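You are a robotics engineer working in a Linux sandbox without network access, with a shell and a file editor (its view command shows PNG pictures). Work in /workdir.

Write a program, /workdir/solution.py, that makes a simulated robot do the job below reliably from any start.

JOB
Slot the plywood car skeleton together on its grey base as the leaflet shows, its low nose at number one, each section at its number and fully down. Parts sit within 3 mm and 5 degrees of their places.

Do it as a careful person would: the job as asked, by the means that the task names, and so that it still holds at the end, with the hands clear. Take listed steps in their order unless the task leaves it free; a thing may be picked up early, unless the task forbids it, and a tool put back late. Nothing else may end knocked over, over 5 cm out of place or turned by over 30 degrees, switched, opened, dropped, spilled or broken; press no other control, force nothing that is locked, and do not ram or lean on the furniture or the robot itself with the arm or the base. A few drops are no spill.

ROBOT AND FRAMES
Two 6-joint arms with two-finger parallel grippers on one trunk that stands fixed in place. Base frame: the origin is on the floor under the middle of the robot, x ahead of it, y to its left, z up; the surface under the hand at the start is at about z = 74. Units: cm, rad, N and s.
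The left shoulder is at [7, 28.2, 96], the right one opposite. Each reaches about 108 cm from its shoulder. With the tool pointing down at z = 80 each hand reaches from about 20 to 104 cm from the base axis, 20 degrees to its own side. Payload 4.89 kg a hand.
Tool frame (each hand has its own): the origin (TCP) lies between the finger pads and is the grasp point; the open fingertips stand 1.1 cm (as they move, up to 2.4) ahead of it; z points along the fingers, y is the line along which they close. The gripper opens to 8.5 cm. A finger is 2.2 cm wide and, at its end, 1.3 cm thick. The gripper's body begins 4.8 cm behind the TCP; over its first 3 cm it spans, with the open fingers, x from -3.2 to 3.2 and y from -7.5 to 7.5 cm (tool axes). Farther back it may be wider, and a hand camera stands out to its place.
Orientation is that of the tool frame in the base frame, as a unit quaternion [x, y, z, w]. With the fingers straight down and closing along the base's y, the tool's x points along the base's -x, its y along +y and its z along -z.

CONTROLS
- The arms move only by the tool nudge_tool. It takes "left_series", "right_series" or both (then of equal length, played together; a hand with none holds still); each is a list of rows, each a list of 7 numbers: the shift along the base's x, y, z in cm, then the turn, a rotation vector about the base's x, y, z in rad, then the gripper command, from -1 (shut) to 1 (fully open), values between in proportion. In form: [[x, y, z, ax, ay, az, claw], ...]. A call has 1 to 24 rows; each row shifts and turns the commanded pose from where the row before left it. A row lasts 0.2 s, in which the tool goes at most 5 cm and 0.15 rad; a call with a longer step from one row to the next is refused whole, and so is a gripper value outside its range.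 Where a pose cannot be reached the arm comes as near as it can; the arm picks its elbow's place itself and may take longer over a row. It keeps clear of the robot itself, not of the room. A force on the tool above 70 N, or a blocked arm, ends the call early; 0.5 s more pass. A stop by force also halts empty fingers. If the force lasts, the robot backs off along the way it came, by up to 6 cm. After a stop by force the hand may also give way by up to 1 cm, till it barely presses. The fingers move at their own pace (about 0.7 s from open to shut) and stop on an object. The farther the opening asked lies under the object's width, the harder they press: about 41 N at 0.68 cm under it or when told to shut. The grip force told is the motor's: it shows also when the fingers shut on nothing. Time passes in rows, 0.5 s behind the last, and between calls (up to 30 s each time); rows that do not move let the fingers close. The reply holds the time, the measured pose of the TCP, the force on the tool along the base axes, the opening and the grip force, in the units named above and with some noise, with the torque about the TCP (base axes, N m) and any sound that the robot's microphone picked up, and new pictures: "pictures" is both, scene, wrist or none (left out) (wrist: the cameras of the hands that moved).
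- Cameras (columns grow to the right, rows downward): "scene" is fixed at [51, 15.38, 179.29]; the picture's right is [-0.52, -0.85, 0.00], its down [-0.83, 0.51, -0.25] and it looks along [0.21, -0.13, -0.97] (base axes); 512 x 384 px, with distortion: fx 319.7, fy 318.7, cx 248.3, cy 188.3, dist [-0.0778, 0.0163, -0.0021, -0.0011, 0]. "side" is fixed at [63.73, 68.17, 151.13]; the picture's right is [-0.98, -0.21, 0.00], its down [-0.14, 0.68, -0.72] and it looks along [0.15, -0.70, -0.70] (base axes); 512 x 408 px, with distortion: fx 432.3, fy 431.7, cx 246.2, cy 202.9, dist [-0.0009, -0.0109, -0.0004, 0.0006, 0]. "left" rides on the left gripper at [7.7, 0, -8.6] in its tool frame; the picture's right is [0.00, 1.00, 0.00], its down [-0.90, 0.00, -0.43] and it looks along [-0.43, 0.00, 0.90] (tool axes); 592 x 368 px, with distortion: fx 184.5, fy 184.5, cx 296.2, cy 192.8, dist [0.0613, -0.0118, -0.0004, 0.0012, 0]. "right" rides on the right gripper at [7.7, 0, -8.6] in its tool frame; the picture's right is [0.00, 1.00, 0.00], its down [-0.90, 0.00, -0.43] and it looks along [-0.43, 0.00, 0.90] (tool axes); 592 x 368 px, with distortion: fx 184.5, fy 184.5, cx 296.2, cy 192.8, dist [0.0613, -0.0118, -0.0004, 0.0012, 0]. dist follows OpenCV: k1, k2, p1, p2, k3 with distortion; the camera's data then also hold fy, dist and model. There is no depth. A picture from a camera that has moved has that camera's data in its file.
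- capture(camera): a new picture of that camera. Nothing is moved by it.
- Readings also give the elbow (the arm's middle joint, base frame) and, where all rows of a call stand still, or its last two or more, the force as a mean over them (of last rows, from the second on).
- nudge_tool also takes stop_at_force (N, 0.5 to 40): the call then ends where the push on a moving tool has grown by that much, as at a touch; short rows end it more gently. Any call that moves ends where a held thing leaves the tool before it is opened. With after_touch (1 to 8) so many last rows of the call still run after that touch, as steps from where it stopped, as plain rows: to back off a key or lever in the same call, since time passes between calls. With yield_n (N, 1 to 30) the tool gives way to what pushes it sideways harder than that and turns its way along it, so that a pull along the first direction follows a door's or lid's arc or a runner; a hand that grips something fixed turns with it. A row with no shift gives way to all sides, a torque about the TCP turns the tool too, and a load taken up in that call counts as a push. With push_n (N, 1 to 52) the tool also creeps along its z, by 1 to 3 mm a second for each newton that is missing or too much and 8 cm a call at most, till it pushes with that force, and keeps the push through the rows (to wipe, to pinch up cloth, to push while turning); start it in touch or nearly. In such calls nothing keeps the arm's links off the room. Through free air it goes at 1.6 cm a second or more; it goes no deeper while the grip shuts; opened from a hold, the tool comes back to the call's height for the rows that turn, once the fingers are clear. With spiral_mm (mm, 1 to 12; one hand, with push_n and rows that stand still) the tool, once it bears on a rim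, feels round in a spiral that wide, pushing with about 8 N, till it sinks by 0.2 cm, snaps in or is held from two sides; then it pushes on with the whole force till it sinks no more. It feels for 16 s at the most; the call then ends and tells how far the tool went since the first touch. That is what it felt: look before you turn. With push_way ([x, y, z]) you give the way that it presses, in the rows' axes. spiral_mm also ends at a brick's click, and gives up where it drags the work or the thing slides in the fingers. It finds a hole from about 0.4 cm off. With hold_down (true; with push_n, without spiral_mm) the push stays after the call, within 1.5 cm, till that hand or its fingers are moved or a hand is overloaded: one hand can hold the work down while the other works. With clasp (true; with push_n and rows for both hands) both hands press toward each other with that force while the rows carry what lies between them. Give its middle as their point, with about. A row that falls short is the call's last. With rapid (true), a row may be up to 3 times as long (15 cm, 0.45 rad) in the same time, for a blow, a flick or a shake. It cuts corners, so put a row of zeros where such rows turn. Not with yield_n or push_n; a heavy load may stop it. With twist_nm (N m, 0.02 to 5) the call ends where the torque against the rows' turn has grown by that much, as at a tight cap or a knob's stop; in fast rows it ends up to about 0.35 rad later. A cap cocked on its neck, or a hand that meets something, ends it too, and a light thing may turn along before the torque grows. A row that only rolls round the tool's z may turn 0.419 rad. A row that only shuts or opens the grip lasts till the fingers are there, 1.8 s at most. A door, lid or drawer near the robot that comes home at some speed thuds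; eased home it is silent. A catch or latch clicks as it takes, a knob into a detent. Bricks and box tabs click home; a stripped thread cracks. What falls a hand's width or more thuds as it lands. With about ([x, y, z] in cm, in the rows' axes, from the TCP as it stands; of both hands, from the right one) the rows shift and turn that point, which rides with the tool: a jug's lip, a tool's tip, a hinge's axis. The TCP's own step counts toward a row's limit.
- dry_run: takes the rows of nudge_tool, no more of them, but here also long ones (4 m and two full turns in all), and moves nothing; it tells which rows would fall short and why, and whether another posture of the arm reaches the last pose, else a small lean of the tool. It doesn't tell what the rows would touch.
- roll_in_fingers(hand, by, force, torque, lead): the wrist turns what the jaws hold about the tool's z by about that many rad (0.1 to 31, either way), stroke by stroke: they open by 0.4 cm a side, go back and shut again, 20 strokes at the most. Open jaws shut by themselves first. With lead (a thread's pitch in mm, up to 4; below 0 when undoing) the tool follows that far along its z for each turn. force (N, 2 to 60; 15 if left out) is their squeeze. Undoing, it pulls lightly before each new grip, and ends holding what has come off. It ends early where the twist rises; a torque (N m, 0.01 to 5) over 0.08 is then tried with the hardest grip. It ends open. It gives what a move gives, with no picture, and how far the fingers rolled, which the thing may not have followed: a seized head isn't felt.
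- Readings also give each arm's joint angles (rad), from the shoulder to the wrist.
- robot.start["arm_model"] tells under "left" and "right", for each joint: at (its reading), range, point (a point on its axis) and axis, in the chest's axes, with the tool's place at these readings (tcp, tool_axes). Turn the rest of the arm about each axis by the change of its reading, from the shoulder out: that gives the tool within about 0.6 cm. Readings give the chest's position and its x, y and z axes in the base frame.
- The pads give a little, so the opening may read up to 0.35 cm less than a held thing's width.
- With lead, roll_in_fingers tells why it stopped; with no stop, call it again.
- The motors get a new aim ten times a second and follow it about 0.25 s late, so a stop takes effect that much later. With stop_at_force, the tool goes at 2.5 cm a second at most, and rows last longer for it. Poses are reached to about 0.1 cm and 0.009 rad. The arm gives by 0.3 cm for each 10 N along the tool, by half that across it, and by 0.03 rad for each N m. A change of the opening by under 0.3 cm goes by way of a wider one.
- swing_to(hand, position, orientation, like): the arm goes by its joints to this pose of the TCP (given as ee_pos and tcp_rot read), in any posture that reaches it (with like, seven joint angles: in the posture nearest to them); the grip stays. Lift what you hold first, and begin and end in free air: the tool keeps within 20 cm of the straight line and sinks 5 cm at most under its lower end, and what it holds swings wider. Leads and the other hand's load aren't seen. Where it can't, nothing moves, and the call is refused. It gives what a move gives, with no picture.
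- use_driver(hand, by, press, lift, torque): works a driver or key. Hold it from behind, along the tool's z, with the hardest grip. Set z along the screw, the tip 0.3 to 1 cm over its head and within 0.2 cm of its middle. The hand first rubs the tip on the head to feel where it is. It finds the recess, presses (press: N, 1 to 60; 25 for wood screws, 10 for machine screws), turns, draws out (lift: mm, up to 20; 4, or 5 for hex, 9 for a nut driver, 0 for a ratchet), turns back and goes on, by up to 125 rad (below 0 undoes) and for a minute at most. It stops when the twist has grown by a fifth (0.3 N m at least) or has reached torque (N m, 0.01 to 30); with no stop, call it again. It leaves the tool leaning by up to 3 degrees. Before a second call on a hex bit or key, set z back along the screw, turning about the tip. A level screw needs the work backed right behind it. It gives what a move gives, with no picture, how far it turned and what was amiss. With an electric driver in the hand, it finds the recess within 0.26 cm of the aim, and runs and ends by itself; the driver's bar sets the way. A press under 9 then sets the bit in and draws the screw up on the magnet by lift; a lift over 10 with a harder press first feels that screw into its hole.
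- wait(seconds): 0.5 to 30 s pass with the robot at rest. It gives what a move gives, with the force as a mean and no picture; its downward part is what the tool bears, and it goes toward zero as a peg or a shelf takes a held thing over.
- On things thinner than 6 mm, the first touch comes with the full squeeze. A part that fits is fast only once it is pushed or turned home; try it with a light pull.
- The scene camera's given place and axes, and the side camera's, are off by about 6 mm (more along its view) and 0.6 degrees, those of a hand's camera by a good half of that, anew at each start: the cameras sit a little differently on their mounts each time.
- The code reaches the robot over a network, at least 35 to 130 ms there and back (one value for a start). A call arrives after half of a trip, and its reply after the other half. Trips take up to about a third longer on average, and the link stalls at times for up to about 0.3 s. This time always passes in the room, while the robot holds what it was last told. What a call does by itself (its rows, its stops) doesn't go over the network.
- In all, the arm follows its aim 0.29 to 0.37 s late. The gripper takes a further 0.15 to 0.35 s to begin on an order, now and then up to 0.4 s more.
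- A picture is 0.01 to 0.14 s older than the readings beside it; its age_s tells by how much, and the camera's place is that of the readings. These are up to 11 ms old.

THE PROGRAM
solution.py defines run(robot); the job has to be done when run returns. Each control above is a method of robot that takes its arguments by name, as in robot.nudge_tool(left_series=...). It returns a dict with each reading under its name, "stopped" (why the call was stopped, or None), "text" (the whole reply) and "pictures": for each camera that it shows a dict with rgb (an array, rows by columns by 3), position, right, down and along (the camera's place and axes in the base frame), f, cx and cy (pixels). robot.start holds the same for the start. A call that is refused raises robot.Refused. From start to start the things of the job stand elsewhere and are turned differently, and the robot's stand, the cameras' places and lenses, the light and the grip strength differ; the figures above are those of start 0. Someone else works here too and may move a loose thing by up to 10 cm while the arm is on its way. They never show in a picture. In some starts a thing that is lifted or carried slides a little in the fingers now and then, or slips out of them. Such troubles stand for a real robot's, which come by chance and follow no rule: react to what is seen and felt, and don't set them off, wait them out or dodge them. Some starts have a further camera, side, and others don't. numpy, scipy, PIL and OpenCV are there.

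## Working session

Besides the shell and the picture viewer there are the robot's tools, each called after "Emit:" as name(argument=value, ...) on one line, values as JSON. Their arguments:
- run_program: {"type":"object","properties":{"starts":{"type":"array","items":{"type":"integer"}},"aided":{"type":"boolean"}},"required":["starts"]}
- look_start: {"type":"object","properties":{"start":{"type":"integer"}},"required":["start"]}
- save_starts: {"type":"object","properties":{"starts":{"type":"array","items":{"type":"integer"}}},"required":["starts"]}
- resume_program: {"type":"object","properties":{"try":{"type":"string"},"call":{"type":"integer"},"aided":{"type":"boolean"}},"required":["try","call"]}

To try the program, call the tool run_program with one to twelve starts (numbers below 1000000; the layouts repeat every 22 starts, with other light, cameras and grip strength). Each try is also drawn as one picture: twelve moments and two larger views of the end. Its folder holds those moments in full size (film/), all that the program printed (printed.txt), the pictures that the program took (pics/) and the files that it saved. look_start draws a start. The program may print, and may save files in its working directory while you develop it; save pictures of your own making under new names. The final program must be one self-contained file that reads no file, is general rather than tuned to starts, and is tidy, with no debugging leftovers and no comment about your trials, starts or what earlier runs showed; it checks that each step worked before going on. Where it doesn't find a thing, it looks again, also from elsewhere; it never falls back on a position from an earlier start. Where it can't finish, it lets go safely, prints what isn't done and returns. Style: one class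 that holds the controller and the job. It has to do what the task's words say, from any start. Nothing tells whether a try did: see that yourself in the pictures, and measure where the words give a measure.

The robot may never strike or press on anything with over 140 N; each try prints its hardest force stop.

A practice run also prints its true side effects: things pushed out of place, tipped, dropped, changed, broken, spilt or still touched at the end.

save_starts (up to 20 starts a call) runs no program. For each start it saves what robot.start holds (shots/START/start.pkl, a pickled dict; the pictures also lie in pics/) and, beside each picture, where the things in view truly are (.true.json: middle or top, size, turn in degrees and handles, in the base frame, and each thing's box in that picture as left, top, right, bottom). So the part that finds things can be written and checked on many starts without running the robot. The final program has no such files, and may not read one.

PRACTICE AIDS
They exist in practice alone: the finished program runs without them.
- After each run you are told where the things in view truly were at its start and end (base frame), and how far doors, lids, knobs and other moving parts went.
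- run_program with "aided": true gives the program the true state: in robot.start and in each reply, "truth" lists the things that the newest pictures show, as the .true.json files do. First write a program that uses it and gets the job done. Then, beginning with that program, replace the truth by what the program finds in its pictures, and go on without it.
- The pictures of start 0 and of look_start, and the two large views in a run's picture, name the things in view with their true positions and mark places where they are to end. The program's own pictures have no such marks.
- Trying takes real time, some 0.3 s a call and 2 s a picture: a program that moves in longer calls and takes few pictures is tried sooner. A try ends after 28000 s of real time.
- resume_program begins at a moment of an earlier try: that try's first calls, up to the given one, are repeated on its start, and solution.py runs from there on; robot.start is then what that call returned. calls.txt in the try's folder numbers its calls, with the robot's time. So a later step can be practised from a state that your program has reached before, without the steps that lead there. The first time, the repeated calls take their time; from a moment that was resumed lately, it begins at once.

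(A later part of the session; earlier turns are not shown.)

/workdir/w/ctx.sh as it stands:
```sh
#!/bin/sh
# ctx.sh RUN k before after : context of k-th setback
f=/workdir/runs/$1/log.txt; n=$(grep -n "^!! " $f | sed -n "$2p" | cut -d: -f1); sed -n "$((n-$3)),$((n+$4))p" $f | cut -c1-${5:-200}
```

View /workdir/w/a.png

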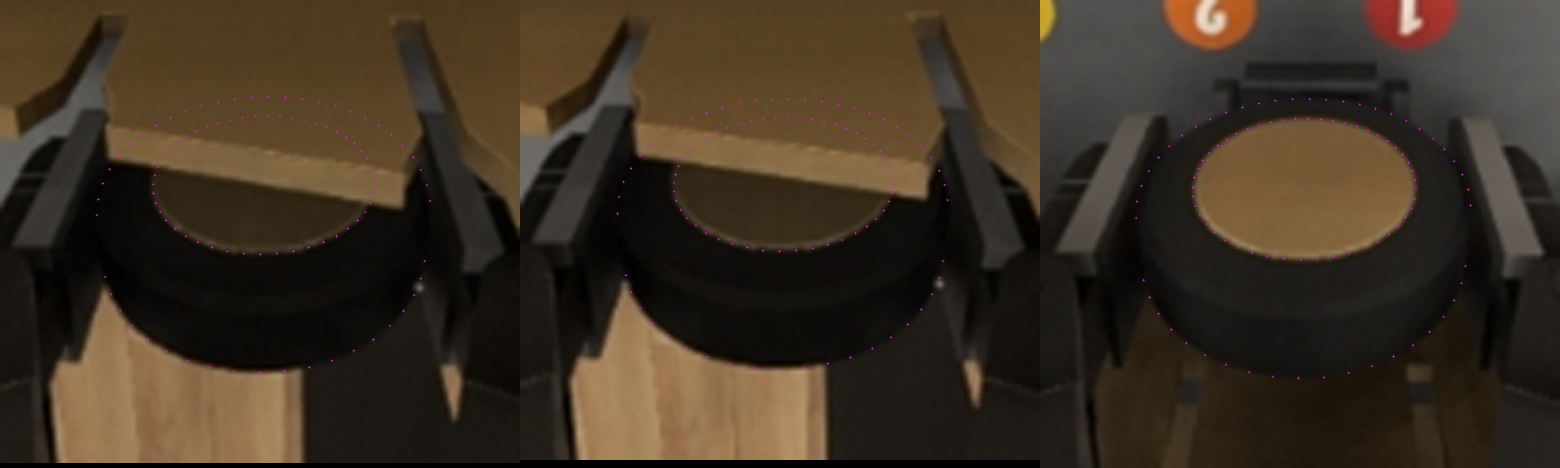

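```bash
cd /workdir && for x in "74 1" "74 5" "75 1" "77 1"; do set -- $x; echo "--- $x"; sh w/ctx.sh 028_start$1 $2 9 1 230; done; echo; sh w/ctx.sh 028_start74 2 6 1 200
```

```text
--- 74 1
#83 t166 R n3 d[-0.   -0.16 -0.22] r0.000 g0.0  -> [-2.01 -4.16 12.18] F[-0.92, -2.45, 1.44] T[0.17, 0.12, 0.01] o0.41 20.0N
#84 t167 R n3 d[ 0.   0.  -1.1] r0.000 g0.0 {'stop_at_force': 5} -> [-2.01 -4.26 11.92] F[-1.6, -3.0, 0.2] T[0.11, 0.09, -0.02] o0.41 19.4N stopped in row 3 (right hand): the force on the tool changed by as much as was asked; the 
#85 t169 R n1 d[0. 0. 0.] r0.000 g1.1  -> [-2.07 -4.06 11.93] F[0.01, -0.84, 0.25] T[-0.01, -0.02, -0.04] o1.09 0.1N
#86 t170 R n3 d[0. 0. 3.] r0.000 g1.1  -> [-1.99 -4.15 15.02] F[0.7, -0.6, -0.1] T[-0.03, -0.01, 0.03] o1.09 0.0N
#87 capture left
#88 capture right
   fit_plate the near side profile share [0.49 0.65] moved [-0.09  0.25  0.76] [ 0.72 -1.86 -0.06] misfit 0.82 at [-2.25 -0.09  0.76] x[0.0, 1.0, 0.03] y[-1.0, 0.0, 0.01] z[0.01, -0.03, 1.0]
   fit_plate the near side profile share [0.6  0.67] moved [0.05 0.24 0.23] [ 0.65 -3.43 -0.05] misfit 0.67 at [-2.24  0.05  1.13] x[0.0, 1.0, 0.06] y[-1.0, 0.0, 0.01] z[0.01, -0.06, 1.0]
   fit_plate the near side profile share [0.61 0.67] moved [ 0.06  0.25 -0.66] [ 0.65 -3.45 -0.04] misfit 0.90 at [-2.25  0.06  1.14] x[0.0, 1.0, 0.06] y[-1.0, 0.0, 0.01] z[0.01, -0.06, 1.0]
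!! place_plate RuntimeError('it does not sit in its place')
== find_plate the near side profile
--- 74 5
#501 t1185 L n8 d[-0.09 -0.02 -3.09] r0.000 g0.0 {'stop_at_force': 5} -> [ -5.14 -12.56  11.26] F[0.5, -0.7, 0.1] T[-0.02, 0.01, 0.0] o0.38 19.6N
#502 t1187 L n8 d[-0.08 -0.04 -2.81] r0.000 g0.0 {'stop_at_force': 5} -> [ -5.34 -12.58   8.52] F[-0.7, 1.0, 3.3] T[-0.02, -0.08, 0.0] o0.38 19.8N
#503 t1189 L n1 d[0. 0. 0.] r0.000 g1.1  -> [ -5.34 -12.59   8.34] F[-0.01, 0.32, 0.64] T[0.0, 0.02, 0.0] o1.08 0.0N
#504 t1190 L n3 d[0. 0. 3.] r0.000 g1.1  -> [ -5.31 -12.58  11.29] F[0.5, 0.0, -0.1] T[-0.01, -0.04, 0.05] o1.08 0.0N
#505 capture left
#506 capture right
   fit_plate section 7 share [0.72 0.63] moved [-0.15 -0.03  0.21] [-0.31  0.09  0.11] misfit 0.26 at [  0.85 -12.63   1.41] x[1.0, 0.0, -0.0] y[-0.0, 1.0, -0.01] z[0.0, 0.01, 1.0]
   fit_plate section 7 share [0.73 0.67] moved [-0.15 -0.22 -0.66] [-1.83  0.06  0.  ] misfit 0.69 at [  0.85 -12.82   1.44] x[1.0, 0.0, -0.0] y[-0.0, 1.0, -0.03] z[0.0, 0.03, 1.0]
   fit_plate section 7 share [0.53 0.29] moved [-0.03 -0.19  0.57] [-1.7  -6.44 -0.07] misfit 0.82 at [  0.97 -12.79   3.57] x[0.99, 0.0, 0.11] y[0.0, 1.0, -0.03] z[-0.11, 0.03, 0.99]
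!! place_plate RuntimeError('it does not sit in its place')
== find_plate section 7
--- 75 1
#239 t521 L n3 d[ 0.   -0.05 -0.16] r0.000 g0.0  -> [ 0.95 12.65  7.02] F[0.01, 0.08, 0.53] T[-0.02, -0.03, -0.01] o0.4 23.1N
#240 t522 L n1 d[ 0.06 -0.02 -0.12] r0.000 g0.0 {'stop_at_force': 5} -> [ 1.02 12.63  7.01] F[-1.6, 0.5, 2.9] T[0.04, -0.01, 0.03] o0.4 23.0N
#241 t523 L n1 d[0. 0. 0.] r0.000 g1.1  -> [ 1.01 12.62  6.9 ] F[-0.49, 0.32, 1.01] T[0.0, 0.01, 0.0] o1.08 0.1N
#242 t524 L n3 d[0. 0. 3.] r0.000 g1.1  -> [ 0.92 12.53  9.83] F[1.1, 0.4, 0.7] T[0.0, 0.02, 0.03] o1.08 0.0N
#243 capture left
#244 capture right
   fit_plate section 1 share [0.8 0.3] moved [-0.4   0.03  0.16] [-0.13  2.7  -0.04] misfit 0.36 at [ 0.6  12.63  1.36] x[1.0, -0.0, -0.05] y[0.0, 1.0, -0.0] z[0.05, 0.0, 1.0]
   fit_plate section 1 share [0.79 0.29] moved [-0.87  0.03 -0.61] [-0.24  6.27 -0.02] misfit 0.93 at [ 0.13 12.63  1.49] x[0.99, -0.0, -0.11] y[0.0, 1.0, -0.0] z[0.11, 0.0, 0.99]
   fit_plate section 1 share [0.81 0.2 ] moved [-0.84  0.02 -0.07] [-0.72 -0.08 -0.03] misfit 0.85 at [ 0.16 12.62  2.93] x[1.0, -0.0, 0.0] y[0.0, 1.0, -0.01] z[-0.0, 0.01, 1.0]
!! place_plate RuntimeError('it does not sit in its place')
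== find_plate section 1
--- 77 1
#81 t166 R n3 d[ 0.   -0.01 -0.21] r0.000 g0.0  -> [-2.08 -3.19 12.73] F[-0.27, -0.17, -0.79] T[0.03, 0.02, -0.04] o0.37 38.1N
#82 t168 R n3 d[ 0.    0.   -1.18] r0.000 g0.0 {'stop_at_force': 5} -> [-2.03 -3.17 11.65] F[-0.1, -0.8, -1.0] T[0.0, 0.02, -0.03] o0.37 38.3N
#83 t170 R n1 d[0. 0. 0.] r0.000 g1.1  -> [-2.04 -3.17 11.65] F[0.14, -0.07, 0.15] T[0.01, -0.01, 0.0] o1.08 0.1N
#84 t171 R n3 d[0. 0. 3.] r0.000 g1.1  -> [-2.   -3.26 14.57] F[0.1, -0.2, 0.4] T[-0.01, 0.0, 0.01] o1.08 0.1N
#85 capture left
#86 capture right
   fit_plate the near side profile share [0.56 0.74] moved [0.02 0.27 0.21] [ 0.79 -0.42  0.22] misfit 0.29 at [-2.27  0.02  0.21] x[-0.0, 1.0, 0.01] y[-1.0, -0.0, 0.01] z[0.01, -0.01, 1.0]
   fit_plate the near side profile share [0.46 0.7 ] moved [ 0.1  -0.27 -0.78] [-1.7  -0.72 -0.43] misfit 0.82 at [-1.73  0.1   0.12] x[0.01, 1.0, 0.01] y[-1.0, 0.01, -0.03] z[-0.03, -0.01, 1.0]
   fit_plate the near side profile share [0.37 0.55] moved [ 0.   -0.2  -0.13] [-1.47  0.31 -0.31] misfit 0.17 at [-1.8   0.    1.67] x[0.01, 1.0, -0.01] y[-1.0, 0.01, -0.03] z[-0.03, 0.01, 1.0]
!! place_plate RuntimeError('it does not sit in its place')
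== find_plate the near side profile

   plan_plate (1s) cost=0.5 width=0.4 gape=1.1 hand=left grip [-2.1   0.   11.86] [ 0.  0. -1.]
#133 t287 L n14 d[ 17.9  -53.05  -9.88] r1.577 g1.1  -> [-2.08 -2.71 15.73] F[-0.1, -0.1, -0.3] T[0.0, -0.02, -0.03] o1.12 0.1N
#134 capture left
   fit_standing the near side profile share [0.98] moved [-0.06  0.02 -0.  ] [ 0.   -0.   -0.01] misfit 0.07 at [-2.11  0.03  1.04] x[0.0, 1.0, 0.05] y[-1.0, 0.0, 0.0] z[0.0, -0.05, 1.0]
#135 t289 L n6 d[-0.02 -0.01 -2.96] r0.000 g1.1 {'stop_at_force': 5} -> [-2.05 -2.52 13.19] F[-0.1, 0.5, -0.1] T[0.0, 0.0, 0.02] o1.12 0.1N
#136 t290 L n2 d[0.  0.  2.8] r0.000 g1.1  -> [-2.04 -2.53 16.02] F[-0.7, 1.5, 0.5] T[0.01, 0.01, 0.0] o1.12 0.0N
!! place_plate RuntimeError('the fingers met something on their way down')
== find_plate the near side profile
```

```bash
cd /workdir && sh w/ctx.sh 028_start74 1 32 -8 210; echo; sed -n '415,830p' runs/028_start74/log.txt | grep -v "fit_wheel\|capture" | cut -c1-210 | head -70
```

```text
#65 capture right
   fit_standing the near side profile share [0.8] moved [0.02 0.03 0.  ] [ 0.   0.  -0.3] misfit 0.06 at [20.55  0.07 -1.2 ] x[-0.0, 1.0, 0.0] y[-1.0, -0.0, 0.0] z[0.0, 0.0, 1.0]
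#66 t126 R n2 d[ 0.07 -0.06 -0.33] r0.012 g1.1  -> [20.57 -3.4  16.31] F[0.5, -0.1, 0.2] T[-0.01, -0.02, -0.01] o1.08 0.1N
#67 t128 R n7 d[-0.02 -0.18 -3.41] r0.000 g1.1 {'stop_at_force': 5} -> [20.6  -3.78 12.77] F[1.2, 0.9, -0.9] T[-0.04, 0.02, 0.0] o1.08 0.1N
#68 t129 R n1 d[-0.05  0.2   0.13] r0.000 g1.1 {'stop_at_force': 5} -> [20.57 -3.57 12.85] F[0.1, -0.2, -0.7] T[0.02, 0.02, 0.0] o1.08 0.0N
#69 t131 R n6 d[-0.02 -0.01 -2.75] r0.000 g1.1 {'stop_at_force': 5} -> [20.52 -3.8   9.93] F[0.0, 0.0, -0.5] T[0.01, 0.02, -0.02] o1.08 0.1N
#70 t133 R n1 d[0. 0. 0.] r0.000 g0.0  -> [20.52 -3.8   9.94] F[0.4, -0.14, -0.03] T[0.0, -0.04, 0.01] o0.41 19.5N
#71 t134 R n6 d[0.  0.  2.8] r0.000 g0.0 {'stop_at_force': 15} -> [20.66 -3.66 12.97] F[-0.3, 1.4, -0.7] T[-0.02, -0.02, 0.0] o0.41 19.7N
#72 t152 R n20 d[-22.66  -0.19   2.77] r0.002 g0.0 {'stop_at_force': 5} -> [-2.04 -3.88 15.67] F[-1.2, -0.2, -0.8] T[-0.05, 0.03, -0.06] o0.41 20.1N
#73 t155 L n14 d[  2.56 -50.57  -5.64] r0.871 g8.5  -> [-17.68  -0.03  20.46] F[0.5, -0.2, -0.4] T[0.0, 0.02, -0.01] o8.53 0.1N
#74 capture left
   fit_facing the near side profile share [0.8] moved [-0.11  0.   -0.01] [-0.   -0.02 -0.  ] misfit 0.11 at [-2.03 -0.12  4.54] x[0.0, 1.0, 0.0] y[-1.0, 0.0, -0.0] z[-0.0, -0.0, 1.0]
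     base in that view [0.96] [-0.01 -0.09] -0.12
#75 t156 R n3 d[ 0.03  0.12 -1.44] r0.000 g0.0 {'stop_at_force': 5} -> [-2.06 -3.83 14.21] F[-0.4, -0.4, -1.4] T[-0.04, -0.04, -0.03] o0.41 19.9N
#76 capture left
   fit_facing the near side profile share [0.73] moved [0.   0.   0.04] [ 0.   -0.02 -0.  ] misfit 0.04 at [-2.05 -0.05  3.11] x[0.0, 1.0, 0.0] y[-1.0, 0.0, -0.0] z[-0.0, -0.0, 1.0]
     base in that view [0.96] [-0.01 -0.08] -0.10
#77 t158 R n3 d[ 0.   0.  -0.3] r0.000 g0.0  -> [-2.06 -3.82 14.01] F[-0.15, 0.06, -1.05] T[-0.03, 0.0, 0.02] o0.41 19.3N
#78 t159 R n3 d[ 0.   0.  -0.3] r0.000 g0.0  -> [-2.06 -3.81 13.67] F[0.03, 0.34, -0.58] T[-0.04, -0.01, 0.02] o0.41 19.6N
#79 t161 R n3 d[ 0.   0.  -0.3] r0.000 g0.0  -> [-2.07 -3.71 13.38] F[-0.11, 0.1, -0.69] T[-0.02, 0.01, -0.01] o0.41 19.7N
#80 t162 R n3 d[ 0.   0.  -0.3] r0.000 g0.0  -> [-2.08 -3.81 13.05] F[-0.25, -0.34, -0.07] T[0.04, 0.02, 0.01] o0.41 19.6N
#81 t163 R n3 d[ 0.   0.  -0.3] r0.000 g0.0  -> [-2.09 -3.91 12.85] F[0.05, -3.49, 1.57] T[0.1, -0.02, 0.03] o0.41 20.2N
#82 t164 R n3 d[-0.   -0.22 -0.3 ] r0.000 g0.0  -> [-2.09 -4.08 12.5 ] F[-0.47, -1.86, 1.44] T[0.14, 0.04, -0.01] o0.41 19.8N
#83 t166 R n3 d[-0.   -0.16 -0.22] r0.000 g0.0  -> [-2.01 -4.16 12.18] F[-0.92, -2.45, 1.44] T[0.17, 0.12, 0.01] o0.41 20.0N
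#84 t167 R n3 d[ 0.   0.  -1.1] r0.000 g0.0 {'stop_at_force': 5} -> [-2.01 -4.26 11.92] F[-1.6, -3.0, 0.2] T[0.11, 0.09, -0.02] o0.41 19.4N stopped in row 3 (right hand): the force on the tool changed by as muc

== find_plate the near side profile
#89 t171 R n2 d[0.   0.   1.34] r0.000 g1.1  -> [-1.98 -4.11 16.36] F[-0.4, 0.5, -0.6] T[0.03, 0.01, 0.0] o1.09 0.1N
#90 t176 R n18 d[-18.05 -37.41   9.64] r1.689 g8.5  -> [-20.11 -41.62  25.9 ] F[0.2, 0.6, 1.3] T[0.0, 0.05, -0.02] o8.5 0.0N
#91 t181 L n23 d[16.64  6.26  1.29] r1.788 g8.5  -> [-0.96  6.33 21.63] F[-0.9, -0.2, -0.1] T[-0.05, 0.02, -0.01] o8.53 0.0N
#92 t182 L n2 d[0.73 0.25 0.17] r0.089 g8.5  -> [-0.21  6.52 21.85] F[0.2, -0.9, -0.1] T[-0.02, -0.02, -0.02] o8.53 0.1N
#94 t185 L n12 d[-6.77  0.6  -0.73] r0.877 g8.5  -> [-7.14  7.15 21.08] F[-0.9, -1.1, -0.5] T[-0.01, 0.03, -0.05] o8.53 0.1N
#96 t189 L n14 d[-4.28 -7.15 -0.27] r0.964 g8.5  -> [-11.47  -0.05  21.03] F[0.0, 0.6, -0.6] T[-0.01, 0.01, 0.02] o8.53 0.1N
#98 t192 L n14 d[-8.57 50.52  4.97] r0.647 g8.5  -> [-20.42  50.27  25.49] F[0.0, -0.2, 0.4] T[0.0, -0.02, 0.02] o8.53 0.1N
#99 t196 R n13 d[23.11 41.56 -3.6 ] r0.005 g8.5  -> [ 2.98 -0.15 22.33] F[0.2, 0.1, 0.7] T[0.03, 0.01, -0.01] o8.5 0.0N
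#101 t199 R n14 d[-9.97 -6.96 -1.21] r1.125 g8.5  -> [-7.01 -6.91 21.1 ] F[-0.1, 0.1, -0.3] T[0.0, 0.03, 0.03] o8.5 0.1N
#103 t202 R n12 d[6.77 0.32 0.7 ] r0.877 g8.5  -> [-0.18 -6.54 21.95] F[-0.9, -0.1, 0.1] T[0.02, -0.01, 0.02] o8.5 0.0N
   fit_base  share 1.0 moved [ 0.04 -0.01  0.  ] [ 0.    0.   -0.04]  at 
   fit_plate the near side profile share [0.65 0.81 0.66 0.71 0.78 0.66] moved [0.08 0.09 1.03] [ 0.01 -3.04 -0.09] misfit 1.04 at [-2.09  0.08  1.03] x[0.0, 1.0, 0.05] y[-1.0, 0.0, 0.0] z[0.0, -0.05, 1.0]
   fit_plate the near side profile share [0.65 0.82 0.66 0.71 0.78 0.66] moved [0.08 0.09 0.13] [ 0.02 -3.04 -0.09] misfit 0.55 at [-2.09  0.08  1.03] x[0.0, 1.0, 0.05] y[-1.0, 0.0, 0.0] z[0.0, -0.05, 1.0]
   fit_plate the near side profile share [0.65 0.81 0.66 0.71 0.79 0.66] moved [ 0.08  0.09 -0.77] [ 0.02 -3.04 -0.09] misfit 0.90 at [-2.09  0.08  1.03] x[0.0, 1.0, 0.05] y[-1.0, 0.0, 0.0] z[0.0, -0.05, 1.0]
   fit_standing the near side profile share [0.08 0.21 0.18 0.08 0.1  0.06] moved [-0.28 -0.04  0.  ] [ 0.    0.   -0.07] misfit 0.28 at [20.42 -1.23 -1.2 ] x[-0.0, 1.0, 0.0] y[-1.0, -0.0, 0.0] z[0.0, 0.0, 1.0]
   match_crest the near side profile 0.04
   fit_standing the near side profile share [0.64 0.09 0.02 0.14 0.13 0.48] moved [-0.26  0.13  0.  ] [0.  0.  0.8] misfit 0.31 at [-2.33 -0.76  0.  ] x[-0.01, 1.0, 0.0] y[-1.0, -0.01, 0.0] z[0.0, 0.0, 1.0]
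   match_crest the near side profile 0.15
   fit_plate the near side profile share [0.52 0.74 0.54 0.66 0.71 0.5 ] moved [0.06 0.06 1.03] [ 0.09 -2.97 -0.05] misfit 1.03 at [-2.09  0.07  1.03] x[0.0, 1.0, 0.05] y[-1.0, 0.0, 0.0] z[0.0, -0.05, 1.0]
   fit_plate the near side profile share [0.15 0.29 0.25 0.24 0.3  0.11] moved [0.03 0.45 0.05] [ 3.42  0.55 -0.79] misfit 0.27 at [19.97 -1.21 -1.15] x[0.01, 1.0, -0.01] y[-1.0, 0.01, 0.06] z[0.06, 0.01, 1.0]
   fit_plate the near side profile share [0.55 0.51 0.36 0.32 0.3  0.53] moved [ 0.59 -0.18  0.66] [-0.21 -1.19 -0.49] misfit 0.82 at [-2.15 -0.17  0.66] x[-0.01, 1.0, 0.02] y[-1.0, -0.01, -0.0] z[-0.0, -0.02, 
   fit_plate the near side profile share [0.57 0.78 0.69 0.66 0.79 0.58] moved [ 0.12 -0.16  0.28] [-1.76 -0.5   0.14] misfit 0.30 at [-2.09  0.09  1.06] x[0.0, 1.0, 0.05] y[-1.0, 0.0, 0.0] z[0.0, -0.05, 1.0]
   fit_plate the near side profile share [0.12 0.52 0.48 0.33 0.61 0.25] moved [ 0.3  -0.26  0.95] [-1.02 -2.17  0.24] misfit 0.96 at [30.26 11.5  -0.87] x[0.22, 0.97, 0.01] y[-0.51, 0.13, -0.85] z[-0.83, 0.18,
   fit_plate the near side profile share [0.19 0.39 0.31 0.29 0.74 0.15] moved [ 0.12  0.07 -0.39] [-0.12  0.76 -0.18] misfit 0.45 at [19.54  3.63  4.61] x[0.52, 0.82, -0.22] y[0.54, -0.12, 0.83] z[0.66, -0.55,
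   fit_plate the near side profile share [0.07 0.65 0.55 0.36 0.4  0.28] moved [ 0.69 -0.26  0.45] [-1.71 -6.03 -0.06] misfit 0.99 at [29.63  9.32 -0.73] x[0.24, 0.97, -0.01] y[-0.48, 0.11, -0.87] z[-0.84, 0.21
   fit_plate the near side profile share [0.24 0.57 0.43 0.32 0.72 0.12] moved [-0.38  0.32 -0.5 ] [1.22 1.8  0.43] misfit 0.59 at [19.15  5.34  4.97] x[0.37, 0.92, -0.1] y[0.52, -0.12, 0.85] z[0.77, -0.36, -0.
   fit_plate the near side profile share [0.3  0.39 0.56 0.31 0.63 0.23] moved [-0.39 -0.04  0.19] [0.85 3.11 0.45] misfit 0.56 at [29.3   4.86 -1.63] x[0.26, 0.97, -0.03] y[-0.54, 0.11, -0.83] z[-0.8, 0.23, 0.
   fit_plate the near side profile share [0.25 0.35 0.34 0.35 0.63 0.14] moved [ 0.26  0.38 -0.5 ] [ 2.33  1.1  -0.3 ] misfit 0.66 at [18.81  3.72  5.26] x[0.59, 0.77, -0.26] y[0.54, -0.13, 0.83] z[0.6, -0.63, 
   fit_plate the near side profile share [0.29 0.42 0.39 0.27 0.65 0.23] moved [-0.1   0.03 -0.36] [-0.19 -1.07 -0.42] misfit 0.45 at [28.79  2.72 -1.64] x[0.22, 0.98, 0.02] y[-0.56, 0.14, -0.82] z[-0.8, 0.17, 
   fit_plate the near side profile share [0.28 0.34 0.47 0.25 0.36 0.18] moved [-0.19 -0.11  0.04] [-2.35  0.08  0.21] misfit 0.26 at [20.52  5.87  3.5 ] x[0.31, 0.95, -0.06] y[0.46, -0.1, 0.89] z[0.83, -0.3, -
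   fit_plate the near side profile share [0.43 0.4  0.37 0.37 0.43 0.46] moved [-0.01  0.08  0.01] [1.39 1.35 0.28] misfit 0.28 at [-2.19  3.95  0.68] x[-0.01, 1.0, 0.0] y[-1.0, -0.01, 0.01] z[0.01, -0.0, 1.0]
   fit_plate the near side profile share [0.12 0.35 0.32 0.2  0.47 0.16] moved [ 0.02  0.02 -0.42] [-1.39  0.47 -0.49] misfit 0.47 at [15.87  2.26  4.4 ] x[0.24, 0.96, -0.17] y[0.54, 0.02, 0.84] z[0.81, -0.29, 
   fit_plate the near side profile share [0.33 0.66 0.35 0.07 0.37 0.32] moved [-0.17 -0.27  0.01] [-1.67 -0.46 -0.19] misfit 0.27 at [-10.06   2.64  -1.72] x[-0.0, 1.0, -0.0] y[-0.99, -0.0, -0.14] z[-0.14, 0.0
   fit_plate the near side profile share [0.33 0.58 0.4  0.2  0.4  0.15] moved [ 0.11 -0.04  0.33] [-2.08 -2.33  0.05] misfit 0.50 at [18.96  4.82  4.84] x[-0.09, 0.98, 0.17] y[0.51, -0.11, 0.85] z[0.85, 0.16, 
   fit_plate the near side profile share [0.44 0.53 0.47 0.39 0.61 0.39] moved [ 0.11 -0.16  0.14] [-1.91  0.48 -0.31] misfit 0.26 at [-2.1  -4.1   0.86] x[0.0, 1.0, 0.06] y[-1.0, 0.0, 0.0] z[0.0, -0.06, 1.0]
   fit_plate the near side profile share [0.26 0.52 0.39 0.24 0.4  0.14] moved [-0.4   0.17 -0.1 ] [-0.45  0.56  0.27] misfit 0.43 at [18.79  1.47  4.54] x[-0.02, 0.99, 0.14] y[0.52, -0.11, 0.85] z[0.86, 0.09, 
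   fit_plate the near side profile share [0.26 0.47 0.23 0.2  0.63 0.09] moved [ 0.52  0.38 -0.42] [ 1.77 -3.78  0.08] misfit 0.78 at [19.21  2.44  4.65] x[0.28, 0.96, -0.05] y[0.56, -0.11, 0.82] z[0.78, -0.26,
   locate_plate 0.71 [-2.09  0.09  1.06] x[0.0, 1.0, 0.05] y[-1.0, 0.0, 0.0] z[0.0, -0.05, 1.0] (6s)
#105 t212 R n8 d[-4.04 -6.17 -3.5 ] r0.509 g8.5  -> [ -4.15 -12.88  18.33] F[1.3, 0.4, 0.6] T[-0.01, -0.02, -0.01] o8.5 0.1N
#107 t216 R n17 d[ 5.56 10.92  1.82] r1.424 g8.5  -> [ 1.39 -1.86 20.23] F[-0.2, -0.1, 0.0] T[-0.03, -0.01, -0.01] o8.5 0.0N
#109 t221 R n21 d[-21.46 -39.65   5.77] r2.613 g8.5  -> [-19.88 -41.63  25.86] F[0.0, 0.1, 0.7] T[-0.02, 0.01, 0.01] o8.5 0.0N
#110 t226 L n21 d[ 21.79 -48.33  -5.34] r2.616 g8.5  -> [ 1.8   2.17 20.21] F[0.2, 0.6, -0.5] T[0.02, -0.01, 0.04] o8.53 0.1N
#112 t230 L n17 d[-6.03 10.55 -1.76] r1.423 g8.5  -> [-4.24 12.8  18.83] F[0.1, -0.6, -0.9] T[-0.03, 0.0, -0.01] o8.53 0.2N
   fit_base  share 1.0 moved [ 0. -0.  0.] [ 0.    0.   -0.03]  at 
   fit_plate the near side profile share [0.64 0.84 0.68 0.7  0.77 0.66 0.57 0.76 0.86 0.62] moved [0.08 0.09 1.02] [ 0.04 -3.08 -0.08] misfit 1.02 at [-2.09  0.08  1.02] x[0.0, 1.0, 0.05] y[-1.0, 0.0, 0.0] z[0
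   fit_plate the near side profile share [0.65 0.84 0.68 0.71 0.77 0.66 0.57 0.77 0.86 0.62] moved [0.08 0.09 0.12] [ 0.04 -3.08 -0.08] misfit 0.55 at [-2.09  0.08  1.02] x[0.0, 1.0, 0.05] y[-1.0, 0.0, 0.0] z[0
   fit_plate the near side profile share [0.65 0.85 0.68 0.71 0.77 0.66 0.57 0.77 0.86 0.62] moved [ 0.08  0.09 -0.78] [ 0.04 -3.08 -0.08] misfit 0.91 at [-2.09  0.08  1.02] x[0.0, 1.0, 0.05] y[-1.0, 0.0, 0.0] 
   fit_standing the near side profile share [0.11 0.15 0.14 0.09 0.15 0.1  0.21 0.06 0.03 0.14] moved [ 0.23 -0.09  0.  ] [0.   0.   0.04] misfit 0.24 at [20.47 -1.23 -1.2 ] x[-0.01, 1.0, 0.0] y[-1.0, -0.01, 0.
   match_crest the near side profile 0.03
   fit_standing the near side profile share [0.7  0.08 0.01 0.13 0.13 0.49 0.29 0.19 0.02 0.17] moved [-0.29  0.14  0.  ] [0.   0.   0.77] misfit 0.33 at [-2.34 -0.79  0.  ] x[-0.01, 1.0, 0.0] y[-1.0, -0.01, 0.
   match_crest the near side profile 0.11
   fit_plate the near side profile share [0.55 0.77 0.69 0.66 0.78 0.57 0.57 0.78 0.84 0.56] moved [0.07 0.05 1.05] [ 0.08 -3.14 -0.14] misfit 1.05 at [-2.09  0.09  1.05] x[0.0, 1.0, 0.05] y[-1.0, 0.0, 0.0] z[0
   fit_plate the near side profile share [0.16 0.3  0.27 0.24 0.26 0.07 0.32 0.09 0.08 0.26] moved [ 0.01  0.22 -0.14] [ 2.2  0.2 -1.2] misfit 0.26 at [20.25 -1.22 -1.34] x[0.01, 1.0, -0.0] y[-1.0, 0.01, 0.04] 
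   fit_plate the near side profile share [0.53 0.52 0.46 0.34 0.41 0.57 0.45 0.57 0.69 0.36] moved [ 0.7  -0.2   0.78] [-0.16 -1.91 -0.54] misfit 0.95 at [-2.14 -0.08  0.78] x[-0.0, 1.0, 0.03] y[-1.0, -0.0, -0.
   locate_plate 0.79 [-2.09  0.09  1.05] x[0.0, 1.0, 0.05] y[-1.0, 0.0, 0.0] z[0.0, -0.05, 1.0] (1s)
== inspect
#114 t235 L n18 d[17.94 -2.84 -0.43] r1.570 g8.5  -> [13.75  9.8  18.28] F[-0.5, -0.1, -0.4] T[0.01, -0.01, 0.0] o8.53 0.0N
#116 t240 L n19 d[ 0.3   3.3  -3.42] r2.271 g8.5  -> [14.07 13.14 14.87] F[0.0, -1.1, -0.3] T[-0.02, -0.03, -0.01] o8.53 0.1N
#118 t245 L n23 d[-22.87 -22.09   2.5 ] r2.315 g8.5  -> [-8.85 -8.96 17.46] F[0.3, -0.9, -0.2] T[-0.01, 0.0, 0.0] o8.53 0.1N
#120 t249 L n16 d[-11.21  59.44   8.54] r0.608 g8.5  -> [-20.06  50.34  26.16] F[-0.3, -0.5, 0.0] T[0.02, 0.01, 0.01] o8.53 0.1N
#121 t253 R n14 d[11.21 50.57 -8.51] r0.614 g8.5  -> [-9.01  9.05 17.68] F[-0.4, 0.3, -0.3] T[-0.05, 0.02, 0.01] o8.5 0.0N
#123 t255 R n9 d[ 22.66 -19.1    0.72] r0.614 g8.5  -> [ 13.72 -10.14  18.27] F[-0.3, -0.7, 0.6] T[-0.01, 0.0, 0.01] o8.5 0.0N
#125 t260 R n19 d[ 0.33 -2.96 -3.41] r2.273 g8.5  -> [ 14.18 -12.99  14.67] F[-0.3, 0.1, 1.6] T[0.02, 0.0, -0.03] o8.5 0.0N
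#127 t264 R n19 d[-13.79 -14.98   7.44] r2.265 g8.5  -> [  0.4  -28.03  22.22] F[0.5, 0.0, 0.5] T[0.02, 0.0, 0.0] o8.5 0.0N
#129 t266 R n6 d[15.78  2.    0.34] r0.261 g8.5  -> [ 16.09 -25.8   22.6 ] F[-0.6, -0.3, 0.4] T[-0.01, -0.02, -0.02] o8.5 0.1N
#131 t270 R n17 d[ -8.11 -12.01  -0.05] r1.574 g8.5  -> [  8.07 -38.05  22.5 ] F[0.3, 0.7, -0.2] T[0.05, -0.01, -0.03] o8.5 0.1N
   fit_base  share 1.0 moved [-0.    0.01  0.  ] [0.   0.   0.05]  at 
   fit_plate the far side profile share [0.73 0.92 0.61 0.4  0.72 0.59 0.65 0.   0.56] moved [-0.09  0.09  0.05] [0.08 0.36 0.01] misfit 0.13 at [ 3.91 -0.09  0.05] x[-0.0, 1.0, -0.01] y[-1.0, -0.0, 0.0] z[0.0,
   fit_plate the far side profile share [0.73 0.92 0.61 0.41 0.72 0.62 0.64 0.   0.56] moved [-0.09  0.09 -0.85] [0.08 0.38 0.01] misfit 0.85 at [ 3.91 -0.09  0.05] x[-0.0, 1.0, -0.01] y[-1.0, -0.0, 0.0] z[0.0,
```

```bash
cd /workdir && cat > w/t_tip.py <<'E'
import re,glob,sys,numpy as np
num=r'[-+]?\d*\.?\d+(?:e[-+]?\d+)?'
for f in sorted(sum([glob.glob(f'runs/{r}_start*/log.txt') for r in sys.argv[1:]],[])):
    cur=None; out=[]; at=None; tcp=None
    for l in open(f):
        if l.startswith('== place_plate'):
            cur='profile' in l and l.split()[3]; 
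        elif l.startswith('=='): cur=None
        if not cur: continue
        if 'fit_facing' in l:
            at=np.array([float(x) for x in re.findall(num,l.split(' at ')[1].split(']')[0])]); pt=at-tcp
            out.append('|')
        m=re.match(r'#\d+ t\d+ [LR] n(\d+) d\[(.*?)\].*-> \[(.*?)\] F\[(.*?)\] T\[(.*?)\] o\S+ (\S+)N',l)
        if m:
            g=lambda k: np.array([float(x) for x in re.findall(num,m.group(k))])
            if 'g0.0' in l: tcp=g(3)
            if m.group(1)=='3' and 'g0.0  ->' in l and at is not None and ' r0.000' in l:
                F,T=g(4),g(5); tip=(100*T-np.cross(pt,F))[0]
                out.append(f'{tip:.0f}')
    s=' '.join(out).replace('| |','|')
    if max([abs(int(x)) for x in out if x!='|']+[0])>17: print(f[5:16],s)
E
python3 w/t_tip.py 025 028 022 026
```

```text
022_start30 | 6 2 -4 -6 0 | -0 -0 -14 -2 -52 -0
022_start31 | 1 -3 17 -1 4 | -1 -0 4 2 68 -10 -2
022_start33 | 4 -2 -4 40 38 | 1 -2 -5 0 -3
022_start35 | -0 -8 4 3 2 | 4 3 -2 2 -28 -6
022_start36 | 3 1 -8 -4 -61 6 7 | -4 5 -16 -2 -67 -4 1
022_start37 | 1 -2 0 -18 -6 | 2 0 -7 -1 0
022_start39 | 2 -12 -25 -3 5 | -1 1 -2 0 -8 4
022_start41 | 6 3 -4 9 39 43 | 3 2 -0 2 48 -4
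022_start45 | 1 2 -6 -0 24 28 | 4 -1 1 -37 -37 | 3 2 0 35 48 -5
022_start47 | -1 1 1 -1 3 -3 | 3 4 -3 -44 -62 -3 7
025_start49 | 3 -8 5 2 1 0 -4 | 3 1 2 30 53 -10 2
025_start50 | 6 0 -2 3 3 -1 3 | 3 3 25 2 3 3 3
025_start51 | 4 4 1 43 40 52 -11 -1 | -1 1 -6 -2 6 9
025_start52 | -3 0 2 -3 -52 7 3 | 2 -3 -3 -4 -61 3 4 6
025_start53 | 0 4 -2 5 3 6 3 | -5 3 -0 4 69 4 8 1 -21
025_start54 | -1 2 2 1 2 5 -1 | 3 5 1 50 4 -32 -52 5 1
025_start56 | 3 -0 5 3 -0 3 3 | -2 0 2 -2 -19 -67 16 8
025_start58 | -1 -21 -2 -40 -63 17 4 | 1 -2 3 -30 -74 9 11 9
025_start59 | -2 1 -4 14 53 -6 -2 -6 | -3 3 -3 1 2 8 -1
026_start0/ | 1 5 -3 -3 -14 -56 16 11 -0 | -1 4 -2 5 -40 -49 31 8
026_start1/ | 6 -2 -5 3 -2 -4 | -1 -21 -16 -41 -118 8 1 0
026_start11 | 5 1 -12 -2 1 -0 1 | 2 5 -1 -27 -74 3 2 -2 -6
026_start14 | -5 3 -4 -5 -61 -7 -5 | -1 -1 -13 -2 -3 3 1 1
026_start17 | -0 1 -0 16 54 -1 2 -0 | 5 3 -7 -3 -2 -1 -8
026_start19 | 6 0 1 15 68 -1 -5 -1 | 4 6 5 7 5 3 | 2 3 3 5 3 -1 | 4 4 3 2 3 -4
026_start2/ | -1 5 4 2 4 2 | -1 1 27 16 -11 -38 -45
026_start4/ | -2 -1 -1 0 37 56 -15 -11 | 7 8 4 1 2 -2 3
026_start9/ | -3 3 0 29 47 -13 -12 -2 | 2 -2 15 -3 6 6 5 | -3 -2 -2 -2 1 0 0
028_start61 | 1 4 3 6 -0 -2 3 | 4 1 10 -34 -61 8 4 12
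028_start62 | -4 -3 -7 2 50 -21 -1 -6 -5 | 4 -2 1 -0 72 3 3
028_start63 | -2 -1 -4 0 0 8 4 | 3 2 -1 2 72 -8 5 1
028_start66 | 8 1 -2 1 -1 -3 -1 | -0 -3 3 39 77 -19 -4 -1
028_start69 | 0 -3 2 2 41 50 -11 -8 | -3 3 -13 9 55 -7 -1
028_start74 | 3 5 -0 37 45 2 -0 | 0 -6 -1 8 43 29 39 | -5 6 -3 2 -4 -2 5
028_start75 | -1 3 -1 -2 -42 -32 -1 | 1 5 1 3 -36 -38 -2
028_start77 | 0 -2 -2 -5 1 63 -2 -8 | -3 3 -10 -1 -0 7 8
028_start79 | 3 -2 2 2 54 -17 -11 -4 | -1 3 12 16 67 4 1 -7
028_start80 | 3 0 -15 16 56 -6 -7 -10 | -3 0 -3 42 46 -3 1 3
```

```bash
cd /workdir && sh w/ctx.sh 028_start77 2 22 20 200 | grep -v capture; echo; sh w/ctx.sh 028_start74 3 14 14 200 | grep -v capture
```

```text
   fit_wheel  share 0.82 moved [0.06 0.   0.07] [-0.   -0.    0.01]  at [27.15 -8.63 -1.27] x[0.41, -0.91, 0.0] y[-0.02, -0.01, 1.0] z[-0.91, -0.41, -0.02]
#203 t443 R n21 d[ -0.05  -0.21 -10.26] r0.000 g7.2 {'stop_at_force': 5} -> [27.05 -8.57  5.45] F[-0.3, -0.6, -0.1] T[0.01, -0.01, -0.04] o7.17 0.1N
   fit_wheel  share 0.85 moved [-0.    0.01  0.02] [-0.02 -0.    0.01]  at [27.13 -8.64 -1.26] x[0.41, -0.91, 0.0] y[-0.02, -0.01, 1.0] z[-0.91, -0.41, -0.02]
#205 t445 R n5 d[-0.   -0.09 -2.14] r0.000 g7.2 {'stop_at_force': 5} -> [27.01 -8.73  3.22] F[0.3, -1.1, -0.6] T[0.0, 0.04, -0.01] o7.17 0.1N
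#206 t447 R n6 d[ 0.04  0.07 -2.71] r0.000 g7.2 {'stop_at_force': 5} -> [27.14 -8.69  0.56] F[0.3, -0.6, -0.7] T[-0.02, 0.01, 0.01] o7.17 0.1N
#207 t448 R n1 d[0. 0. 0.] r0.000 g4.4  -> [27.14 -8.69  0.55] F[-0.2, 0.05, 0.33] T[0.01, -0.02, 0.01] o5.4 35.6N
#208 t450 R n6 d[0.  0.  2.8] r0.000 g4.4 {'stop_at_force': 15} -> [27.13 -8.7   3.35] F[-0.2, 0.1, 0.6] T[0.01, 0.01, 0.02] o5.4 35.4N
#209 t459 R n17 d[  0.01 -14.29   0.  ] r0.000 g4.4 {'stop_at_force': 5} -> [ 27.18 -23.     3.42] F[-0.6, 0.3, 0.2] T[-0.03, 0.01, 0.03] o5.4 35.3N
#210 t470 R n23 d[-21.56   0.66   6.75] r1.798 g4.4 {'stop_at_force': 5} -> [  5.57 -22.32  10.1 ] F[-0.4, 0.0, -0.7] T[-0.03, 0.0, 0.03] o5.4 35.3N
#211 t481 R n20 d[-12.79  11.81  -4.62] r1.079 g4.4 {'stop_at_force': 5} -> [ -7.36 -10.65   5.51] F[-0.6, 0.2, -0.7] T[0.01, 0.02, -0.02] o5.4 35.4N
#212 t483 R n4 d[ 0.15  0.15 -1.64] r0.000 g4.4 {'stop_at_force': 5} -> [ -7.19 -10.47   3.81] F[-0.3, -0.8, 0.4] T[-0.02, -0.04, -0.01] o5.4 35.3N
   fit_wheel  share 1.0 moved [-0.02  0.09 -0.05] [3.32 0.   0.39]  at [ -5.47 -10.49   3.78] x[-0.01, 1.0, -0.01] y[-1.0, -0.01, 0.06] z[0.06, 0.01, 1.0]
#214 t484 R n3 d[0.07 0.01 0.02] r0.056 g4.4  -> [ -7.1  -10.36   3.88] F[0.0, -0.4, 0.4] T[-0.01, 0.01, 0.02] o5.4 35.6N
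#215 t485 R n1 d[-0.02 -0.11 -0.05] r0.000 g4.4 {'stop_at_force': 5} -> [ -7.02 -10.44   3.88] F[0.2, 0.1, 0.3] T[-0.03, -0.02, 0.0] o5.4 35.7N
#216 t486 R n1 d[-0.1  -0.03 -0.05] r0.000 g4.4 {'stop_at_force': 5} -> [ -7.17 -10.59   3.76] F[-0.5, 0.1, 0.7] T[-0.01, 0.01, 0.0] o5.4 35.7N
#217 t487 R n1 d[0.05 0.12 0.07] r0.000 g4.4 {'stop_at_force': 5} -> [ -7.04 -10.46   3.87] F[0.0, 0.3, -0.2] T[0.03, -0.02, -0.03] o5.4 35.5N
#218 t488 R n3 d[ 0.   0.  -0.3] r0.000 g4.4  -> [ -7.08 -10.38   3.57] F[0.04, 0.01, -0.01] T[-0.02, 0.01, 0.04] o5.4 35.3N
#219 t490 R n3 d[ 0.   0.  -0.3] r0.000 g4.4  -> [ -7.12 -10.38   3.48] F[-0.7, -0.2, 5.11] T[-0.02, -0.13, -0.01] o5.4 35.5N
#220 t491 R n3 d[-0.01  0.   -0.3 ] r0.000 g4.4  -> [ -7.17 -10.37   3.44] F[-0.83, -0.43, 10.56] T[0.03, -0.27, -0.05] o5.4 35.5N
!! place_wheel RuntimeError('it did not go down')
== place_wheel the near rear wheel
#221 t499 R n14 d[-2.16 10.4   0.89] r0.019 g4.4 {'stop_at_force': 5} -> [-9.41 -0.11  3.72] F[-0.5, -1.0, -0.7] T[0.0, 0.01, 0.01] o5.4 35.1N
#222 t500 R n2 d[0.09 0.14 0.61] r0.016 g4.4  -> [-9.26  0.05  4.47] F[0.9, 0.2, -1.4] T[0.02, 0.03, 0.01] o5.4 34.8N
#223 t501 R n2 d[-0.06 -0.02 -0.63] r0.000 g4.4 {'stop_at_force': 5} -> [-9.27  0.05  3.83] F[-0.4, -0.1, 0.3] T[0.03, -0.06, -0.02] o5.4 35.8N
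   fit_wheel  share 1.0 moved [ 0.02 -0.    0.  ] [-0.41 -0.   -0.3 ]  at [-7.55  0.04  3.9 ] x[0.0, 1.0, 0.01] y[-1.0, 0.0, -0.0] z[-0.0, -0.01, 1.0]
#225 t502 R n3 d[ 0.   0.  -0.3] r0.000 g4.4  -> [-9.28  0.04  3.55] F[-0.06, -0.21, -0.24] T[0.01, 0.0, -0.03] o5.4 35.1N
#226 t504 R n3 d[ 0.   0.  -0.3] r0.000 g4.4  -> [-9.25  0.05  3.21] F[0.0, 0.14, -0.45] T[0.03, 0.02, 0.01] o5.4 35.5N
#227 t505 R n3 d[ 0.   0.  -0.3] r0.000 g4.4  -> [-9.27  0.05  2.89] F[-0.13, -0.01, -0.2] T[0.0, 0.03, 0.02] o5.4 35.6N
#228 t506 R n3 d[ 0.    0.   -0.26] r0.000 g4.4  -> [-9.19  0.09  2.7 ] F[0.1, -0.38, 2.37] T[-0.03, -0.01, -0.01] o5.4 35.5N
#229 t508 R n3 d[ 0.    0.   -0.07] r0.000 g4.4  -> [-9.2   0.1   2.69] F[-0.11, -0.28, 4.06] T[0.02, -0.08, -0.02] o5.4 35.3N
#230 t509 R n3 d[ 0.    0.   -0.07] r0.000 g4.4  -> [-9.2   0.1   2.69] F[-0.03, -0.27, 4.42] T[-0.01, -0.08, 0.03] o5.4 35.0N
#231 t510 R n3 d[ 0.    0.   -0.07] r0.000 g4.4  -> [-9.21  0.11  2.68] F[0.25, -0.29, 6.5] T[-0.01, -0.08, 0.0] o5.4 35.7N
#232 t512 R n3 d[ 0.    0.   -0.06] r0.000 g4.4  -> [-9.21  0.12  2.68] F[0.18, 0.12, 6.42] T[0.04, -0.09, 0.02] o5.4 35.5N
#233 t513 R n3 d[ 0.    0.   -0.06] r0.000 g4.4  -> [-9.21  0.13  2.67] F[0.0, -0.47, 8.88] T[-0.03, -0.11, 0.01] o5.4 35.2N
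#234 t515 R n1 d[0. 0. 0.] r0.000 g6.3  -> [-9.22  0.13  2.69] F[0.02, -0.01, 0.2] T[-0.01, 0.0, 0.01] o6.36 0.0N
#235 t516 R n3 d[0. 0. 4.] r0.000 g6.3  -> [-9.25  0.19  6.36] F[0.5, 0.6, -0.2] T[-0.02, -0.03, -0.02] o6.36 0.0N
   fit_wheel  share 0.93 moved [ 0.66 -0.46 -0.01] [0.24 0.   0.29]  at [-7.14  0.66  2.7 ] x[-0.01, 1.0, 0.01] y[-1.0, -0.01, 0.0] z[0.0, -0.01, 1.0]
!! place_wheel RuntimeError('it does not sit in its pocket')

#299 t667 R n1 d[0. 0. 0.] r0.000 g4.4  -> [15.18  5.31  1.41] F[-0.14, 0.18, 0.48] T[0.04, 0.0, -0.04] o5.4 19.9N
#300 t669 R n6 d[0.  0.  2.8] r0.000 g4.4 {'stop_at_force': 15} -> [15.05  5.41  4.19] F[0.2, 0.2, 0.2] T[-0.01, -0.01, 0.0] o5.4 20.0N
#301 t679 R n23 d[ -0.01 -12.96   1.92] r0.000 g4.4 {'stop_at_force': 5} -> [14.92 -7.45  5.79] F[-0.1, -0.5, -0.9] T[0.0, 0.02, 0.02] o5.4 20.7N
#302 t686 R n9 d[  0.12 -16.05  -1.6 ] r0.000 g4.4 {'stop_at_force': 5} -> [ 15.38 -23.54   4.15] F[-0.3, 0.4, 0.1] T[-0.03, -0.01, -0.03] o5.4 20.7N
#303 t695 R n23 d[-17.59   0.58   1.2 ] r1.633 g4.4 {'stop_at_force': 5} -> [ -2.39 -22.9    5.59] F[1.2, -0.6, -0.5] T[0.0, -0.02, -0.01] o5.4 19.8N
#304 t703 R n14 d[-4.83 12.41  0.38] r0.467 g4.4 {'stop_at_force': 5} -> [ -7.27 -10.79   5.96] F[0.0, 0.2, -0.5] T[0.0, 0.01, 0.01] o5.4 21.2N
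#305 t704 R n4 d[ 0.04  0.28 -1.58] r0.000 g4.4 {'stop_at_force': 5} -> [ -7.26 -10.34   4.41] F[0.1, -0.5, 0.2] T[-0.01, 0.0, -0.02] o5.4 20.2N
   fit_wheel  share 0.96 moved [ 0.05 -0.13  0.02] [ 5.68  0.   -0.31]  at [ -5.3  -10.27   3.95] x[0.0, 1.0, 0.0] y[-0.99, 0.0, 0.11] z[0.11, -0.0, 0.99]
#307 t706 R n4 d[-0.13 -0.23 -0.26] r0.105 g4.4  -> [ -7.31 -10.6    4.08] F[0.2, 0.3, 0.8] T[0.0, 0.01, -0.02] o5.4 20.0N
#308 t707 R n3 d[ 0.   0.  -0.3] r0.000 g4.4  -> [ -7.3  -10.6    3.81] F[0.36, 0.12, -0.3] T[-0.01, -0.01, -0.04] o5.4 20.7N
#309 t708 R n3 d[ 0.   0.  -0.3] r0.000 g4.4  -> [ -7.4  -10.63   3.77] F[0.34, 0.03, 3.25] T[-0.01, -0.13, 0.03] o5.4 20.2N
#310 t710 R n3 d[ 0.   0.  -0.3] r0.000 g4.4  -> [ -7.49 -10.61   3.68] F[-2.81, -0.19, 9.33] T[-0.03, -0.2, -0.01] o5.35 20.6N
#311 t711 R n3 d[-0.1  0.  -0.3] r0.000 g4.4  -> [ -7.66 -10.59   3.45] F[-4.64, 0.7, 10.56] T[0.01, -0.21, 0.01] o5.35 20.2N
!! place_wheel RuntimeError('it did not go down')
== place_wheel the near rear wheel
#312 t713 R n3 d[0.27 0.02 2.3 ] r0.018 g4.4 {'stop_at_force': 5} -> [ -7.17 -10.58   5.24] F[0.0, -0.7, -1.0] T[0.0, -0.02, 0.0] o5.35 20.5N
#313 t714 R n2 d[-0.22  0.01  0.51] r0.017 g4.4  -> [ -7.41 -10.53   5.73] F[-0.1, 0.1, -1.1] T[-0.04, 0.01, 0.04] o5.35 20.3N
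#314 t716 R n4 d[ 0.02 -0.04 -1.57] r0.000 g4.4 {'stop_at_force': 5} -> [ -7.42 -10.53   4.18] F[0.2, 0.8, 0.0] T[-0.02, 0.0, -0.04] o5.35 20.1N
   fit_wheel  share 1.0 moved [ 0.01 -0.09  0.17] [-8.03 -0.   -0.23]  at [ -5.34 -10.45   4.1 ] x[0.0, 1.0, -0.01] y[-0.99, 0.0, -0.14] z[-0.14, 0.01, 0.99]
#316 t717 R n4 d[-0.03 -0.06  0.09] r0.138 g4.4  -> [ -7.48 -10.68   4.21] F[0.0, -0.2, 0.2] T[0.02, 0.02, 0.02] o5.35 20.0N
#317 t718 R n3 d[ 0.   0.  -0.3] r0.000 g4.4  -> [ -7.47 -10.76   4.01] F[-0.29, -0.12, -0.02] T[0.02, 0.01, -0.02] o5.35 20.0N
#318 t720 R n3 d[ 0.   0.  -0.3] r0.000 g4.4  -> [ -7.49 -10.71   3.84] F[-0.37, -0.46, 3.33] T[-0.04, -0.1, -0.02] o5.35 20.0N
#319 t721 R n3 d[ 0.  -0.  -0.3] r0.000 g4.4  -> [ -7.53 -10.7    3.81] F[-1.23, -0.57, 7.49] T[-0.06, -0.15, -0.03] o5.35 20.0N
#320 t722 R n3 d[-0.03 -0.01 -0.3 ] r0.000 g4.4  -> [ -7.65 -10.69   3.61] F[-5.53, -0.32, 10.97] T[0.01, -0.19, -0.03] o5.35 20.1N
!! place_wheel RuntimeError('it did not go down')
== place_wheel the near rear wheel
#321 t724 R n3 d[0.2  0.1  2.26] r0.012 g4.4 {'stop_at_force': 5} -> [ -7.33 -10.52   5.39] F[0.3, 0.2, 0.3] T[-0.03, -0.03, -0.03] o5.35 20.1N
```

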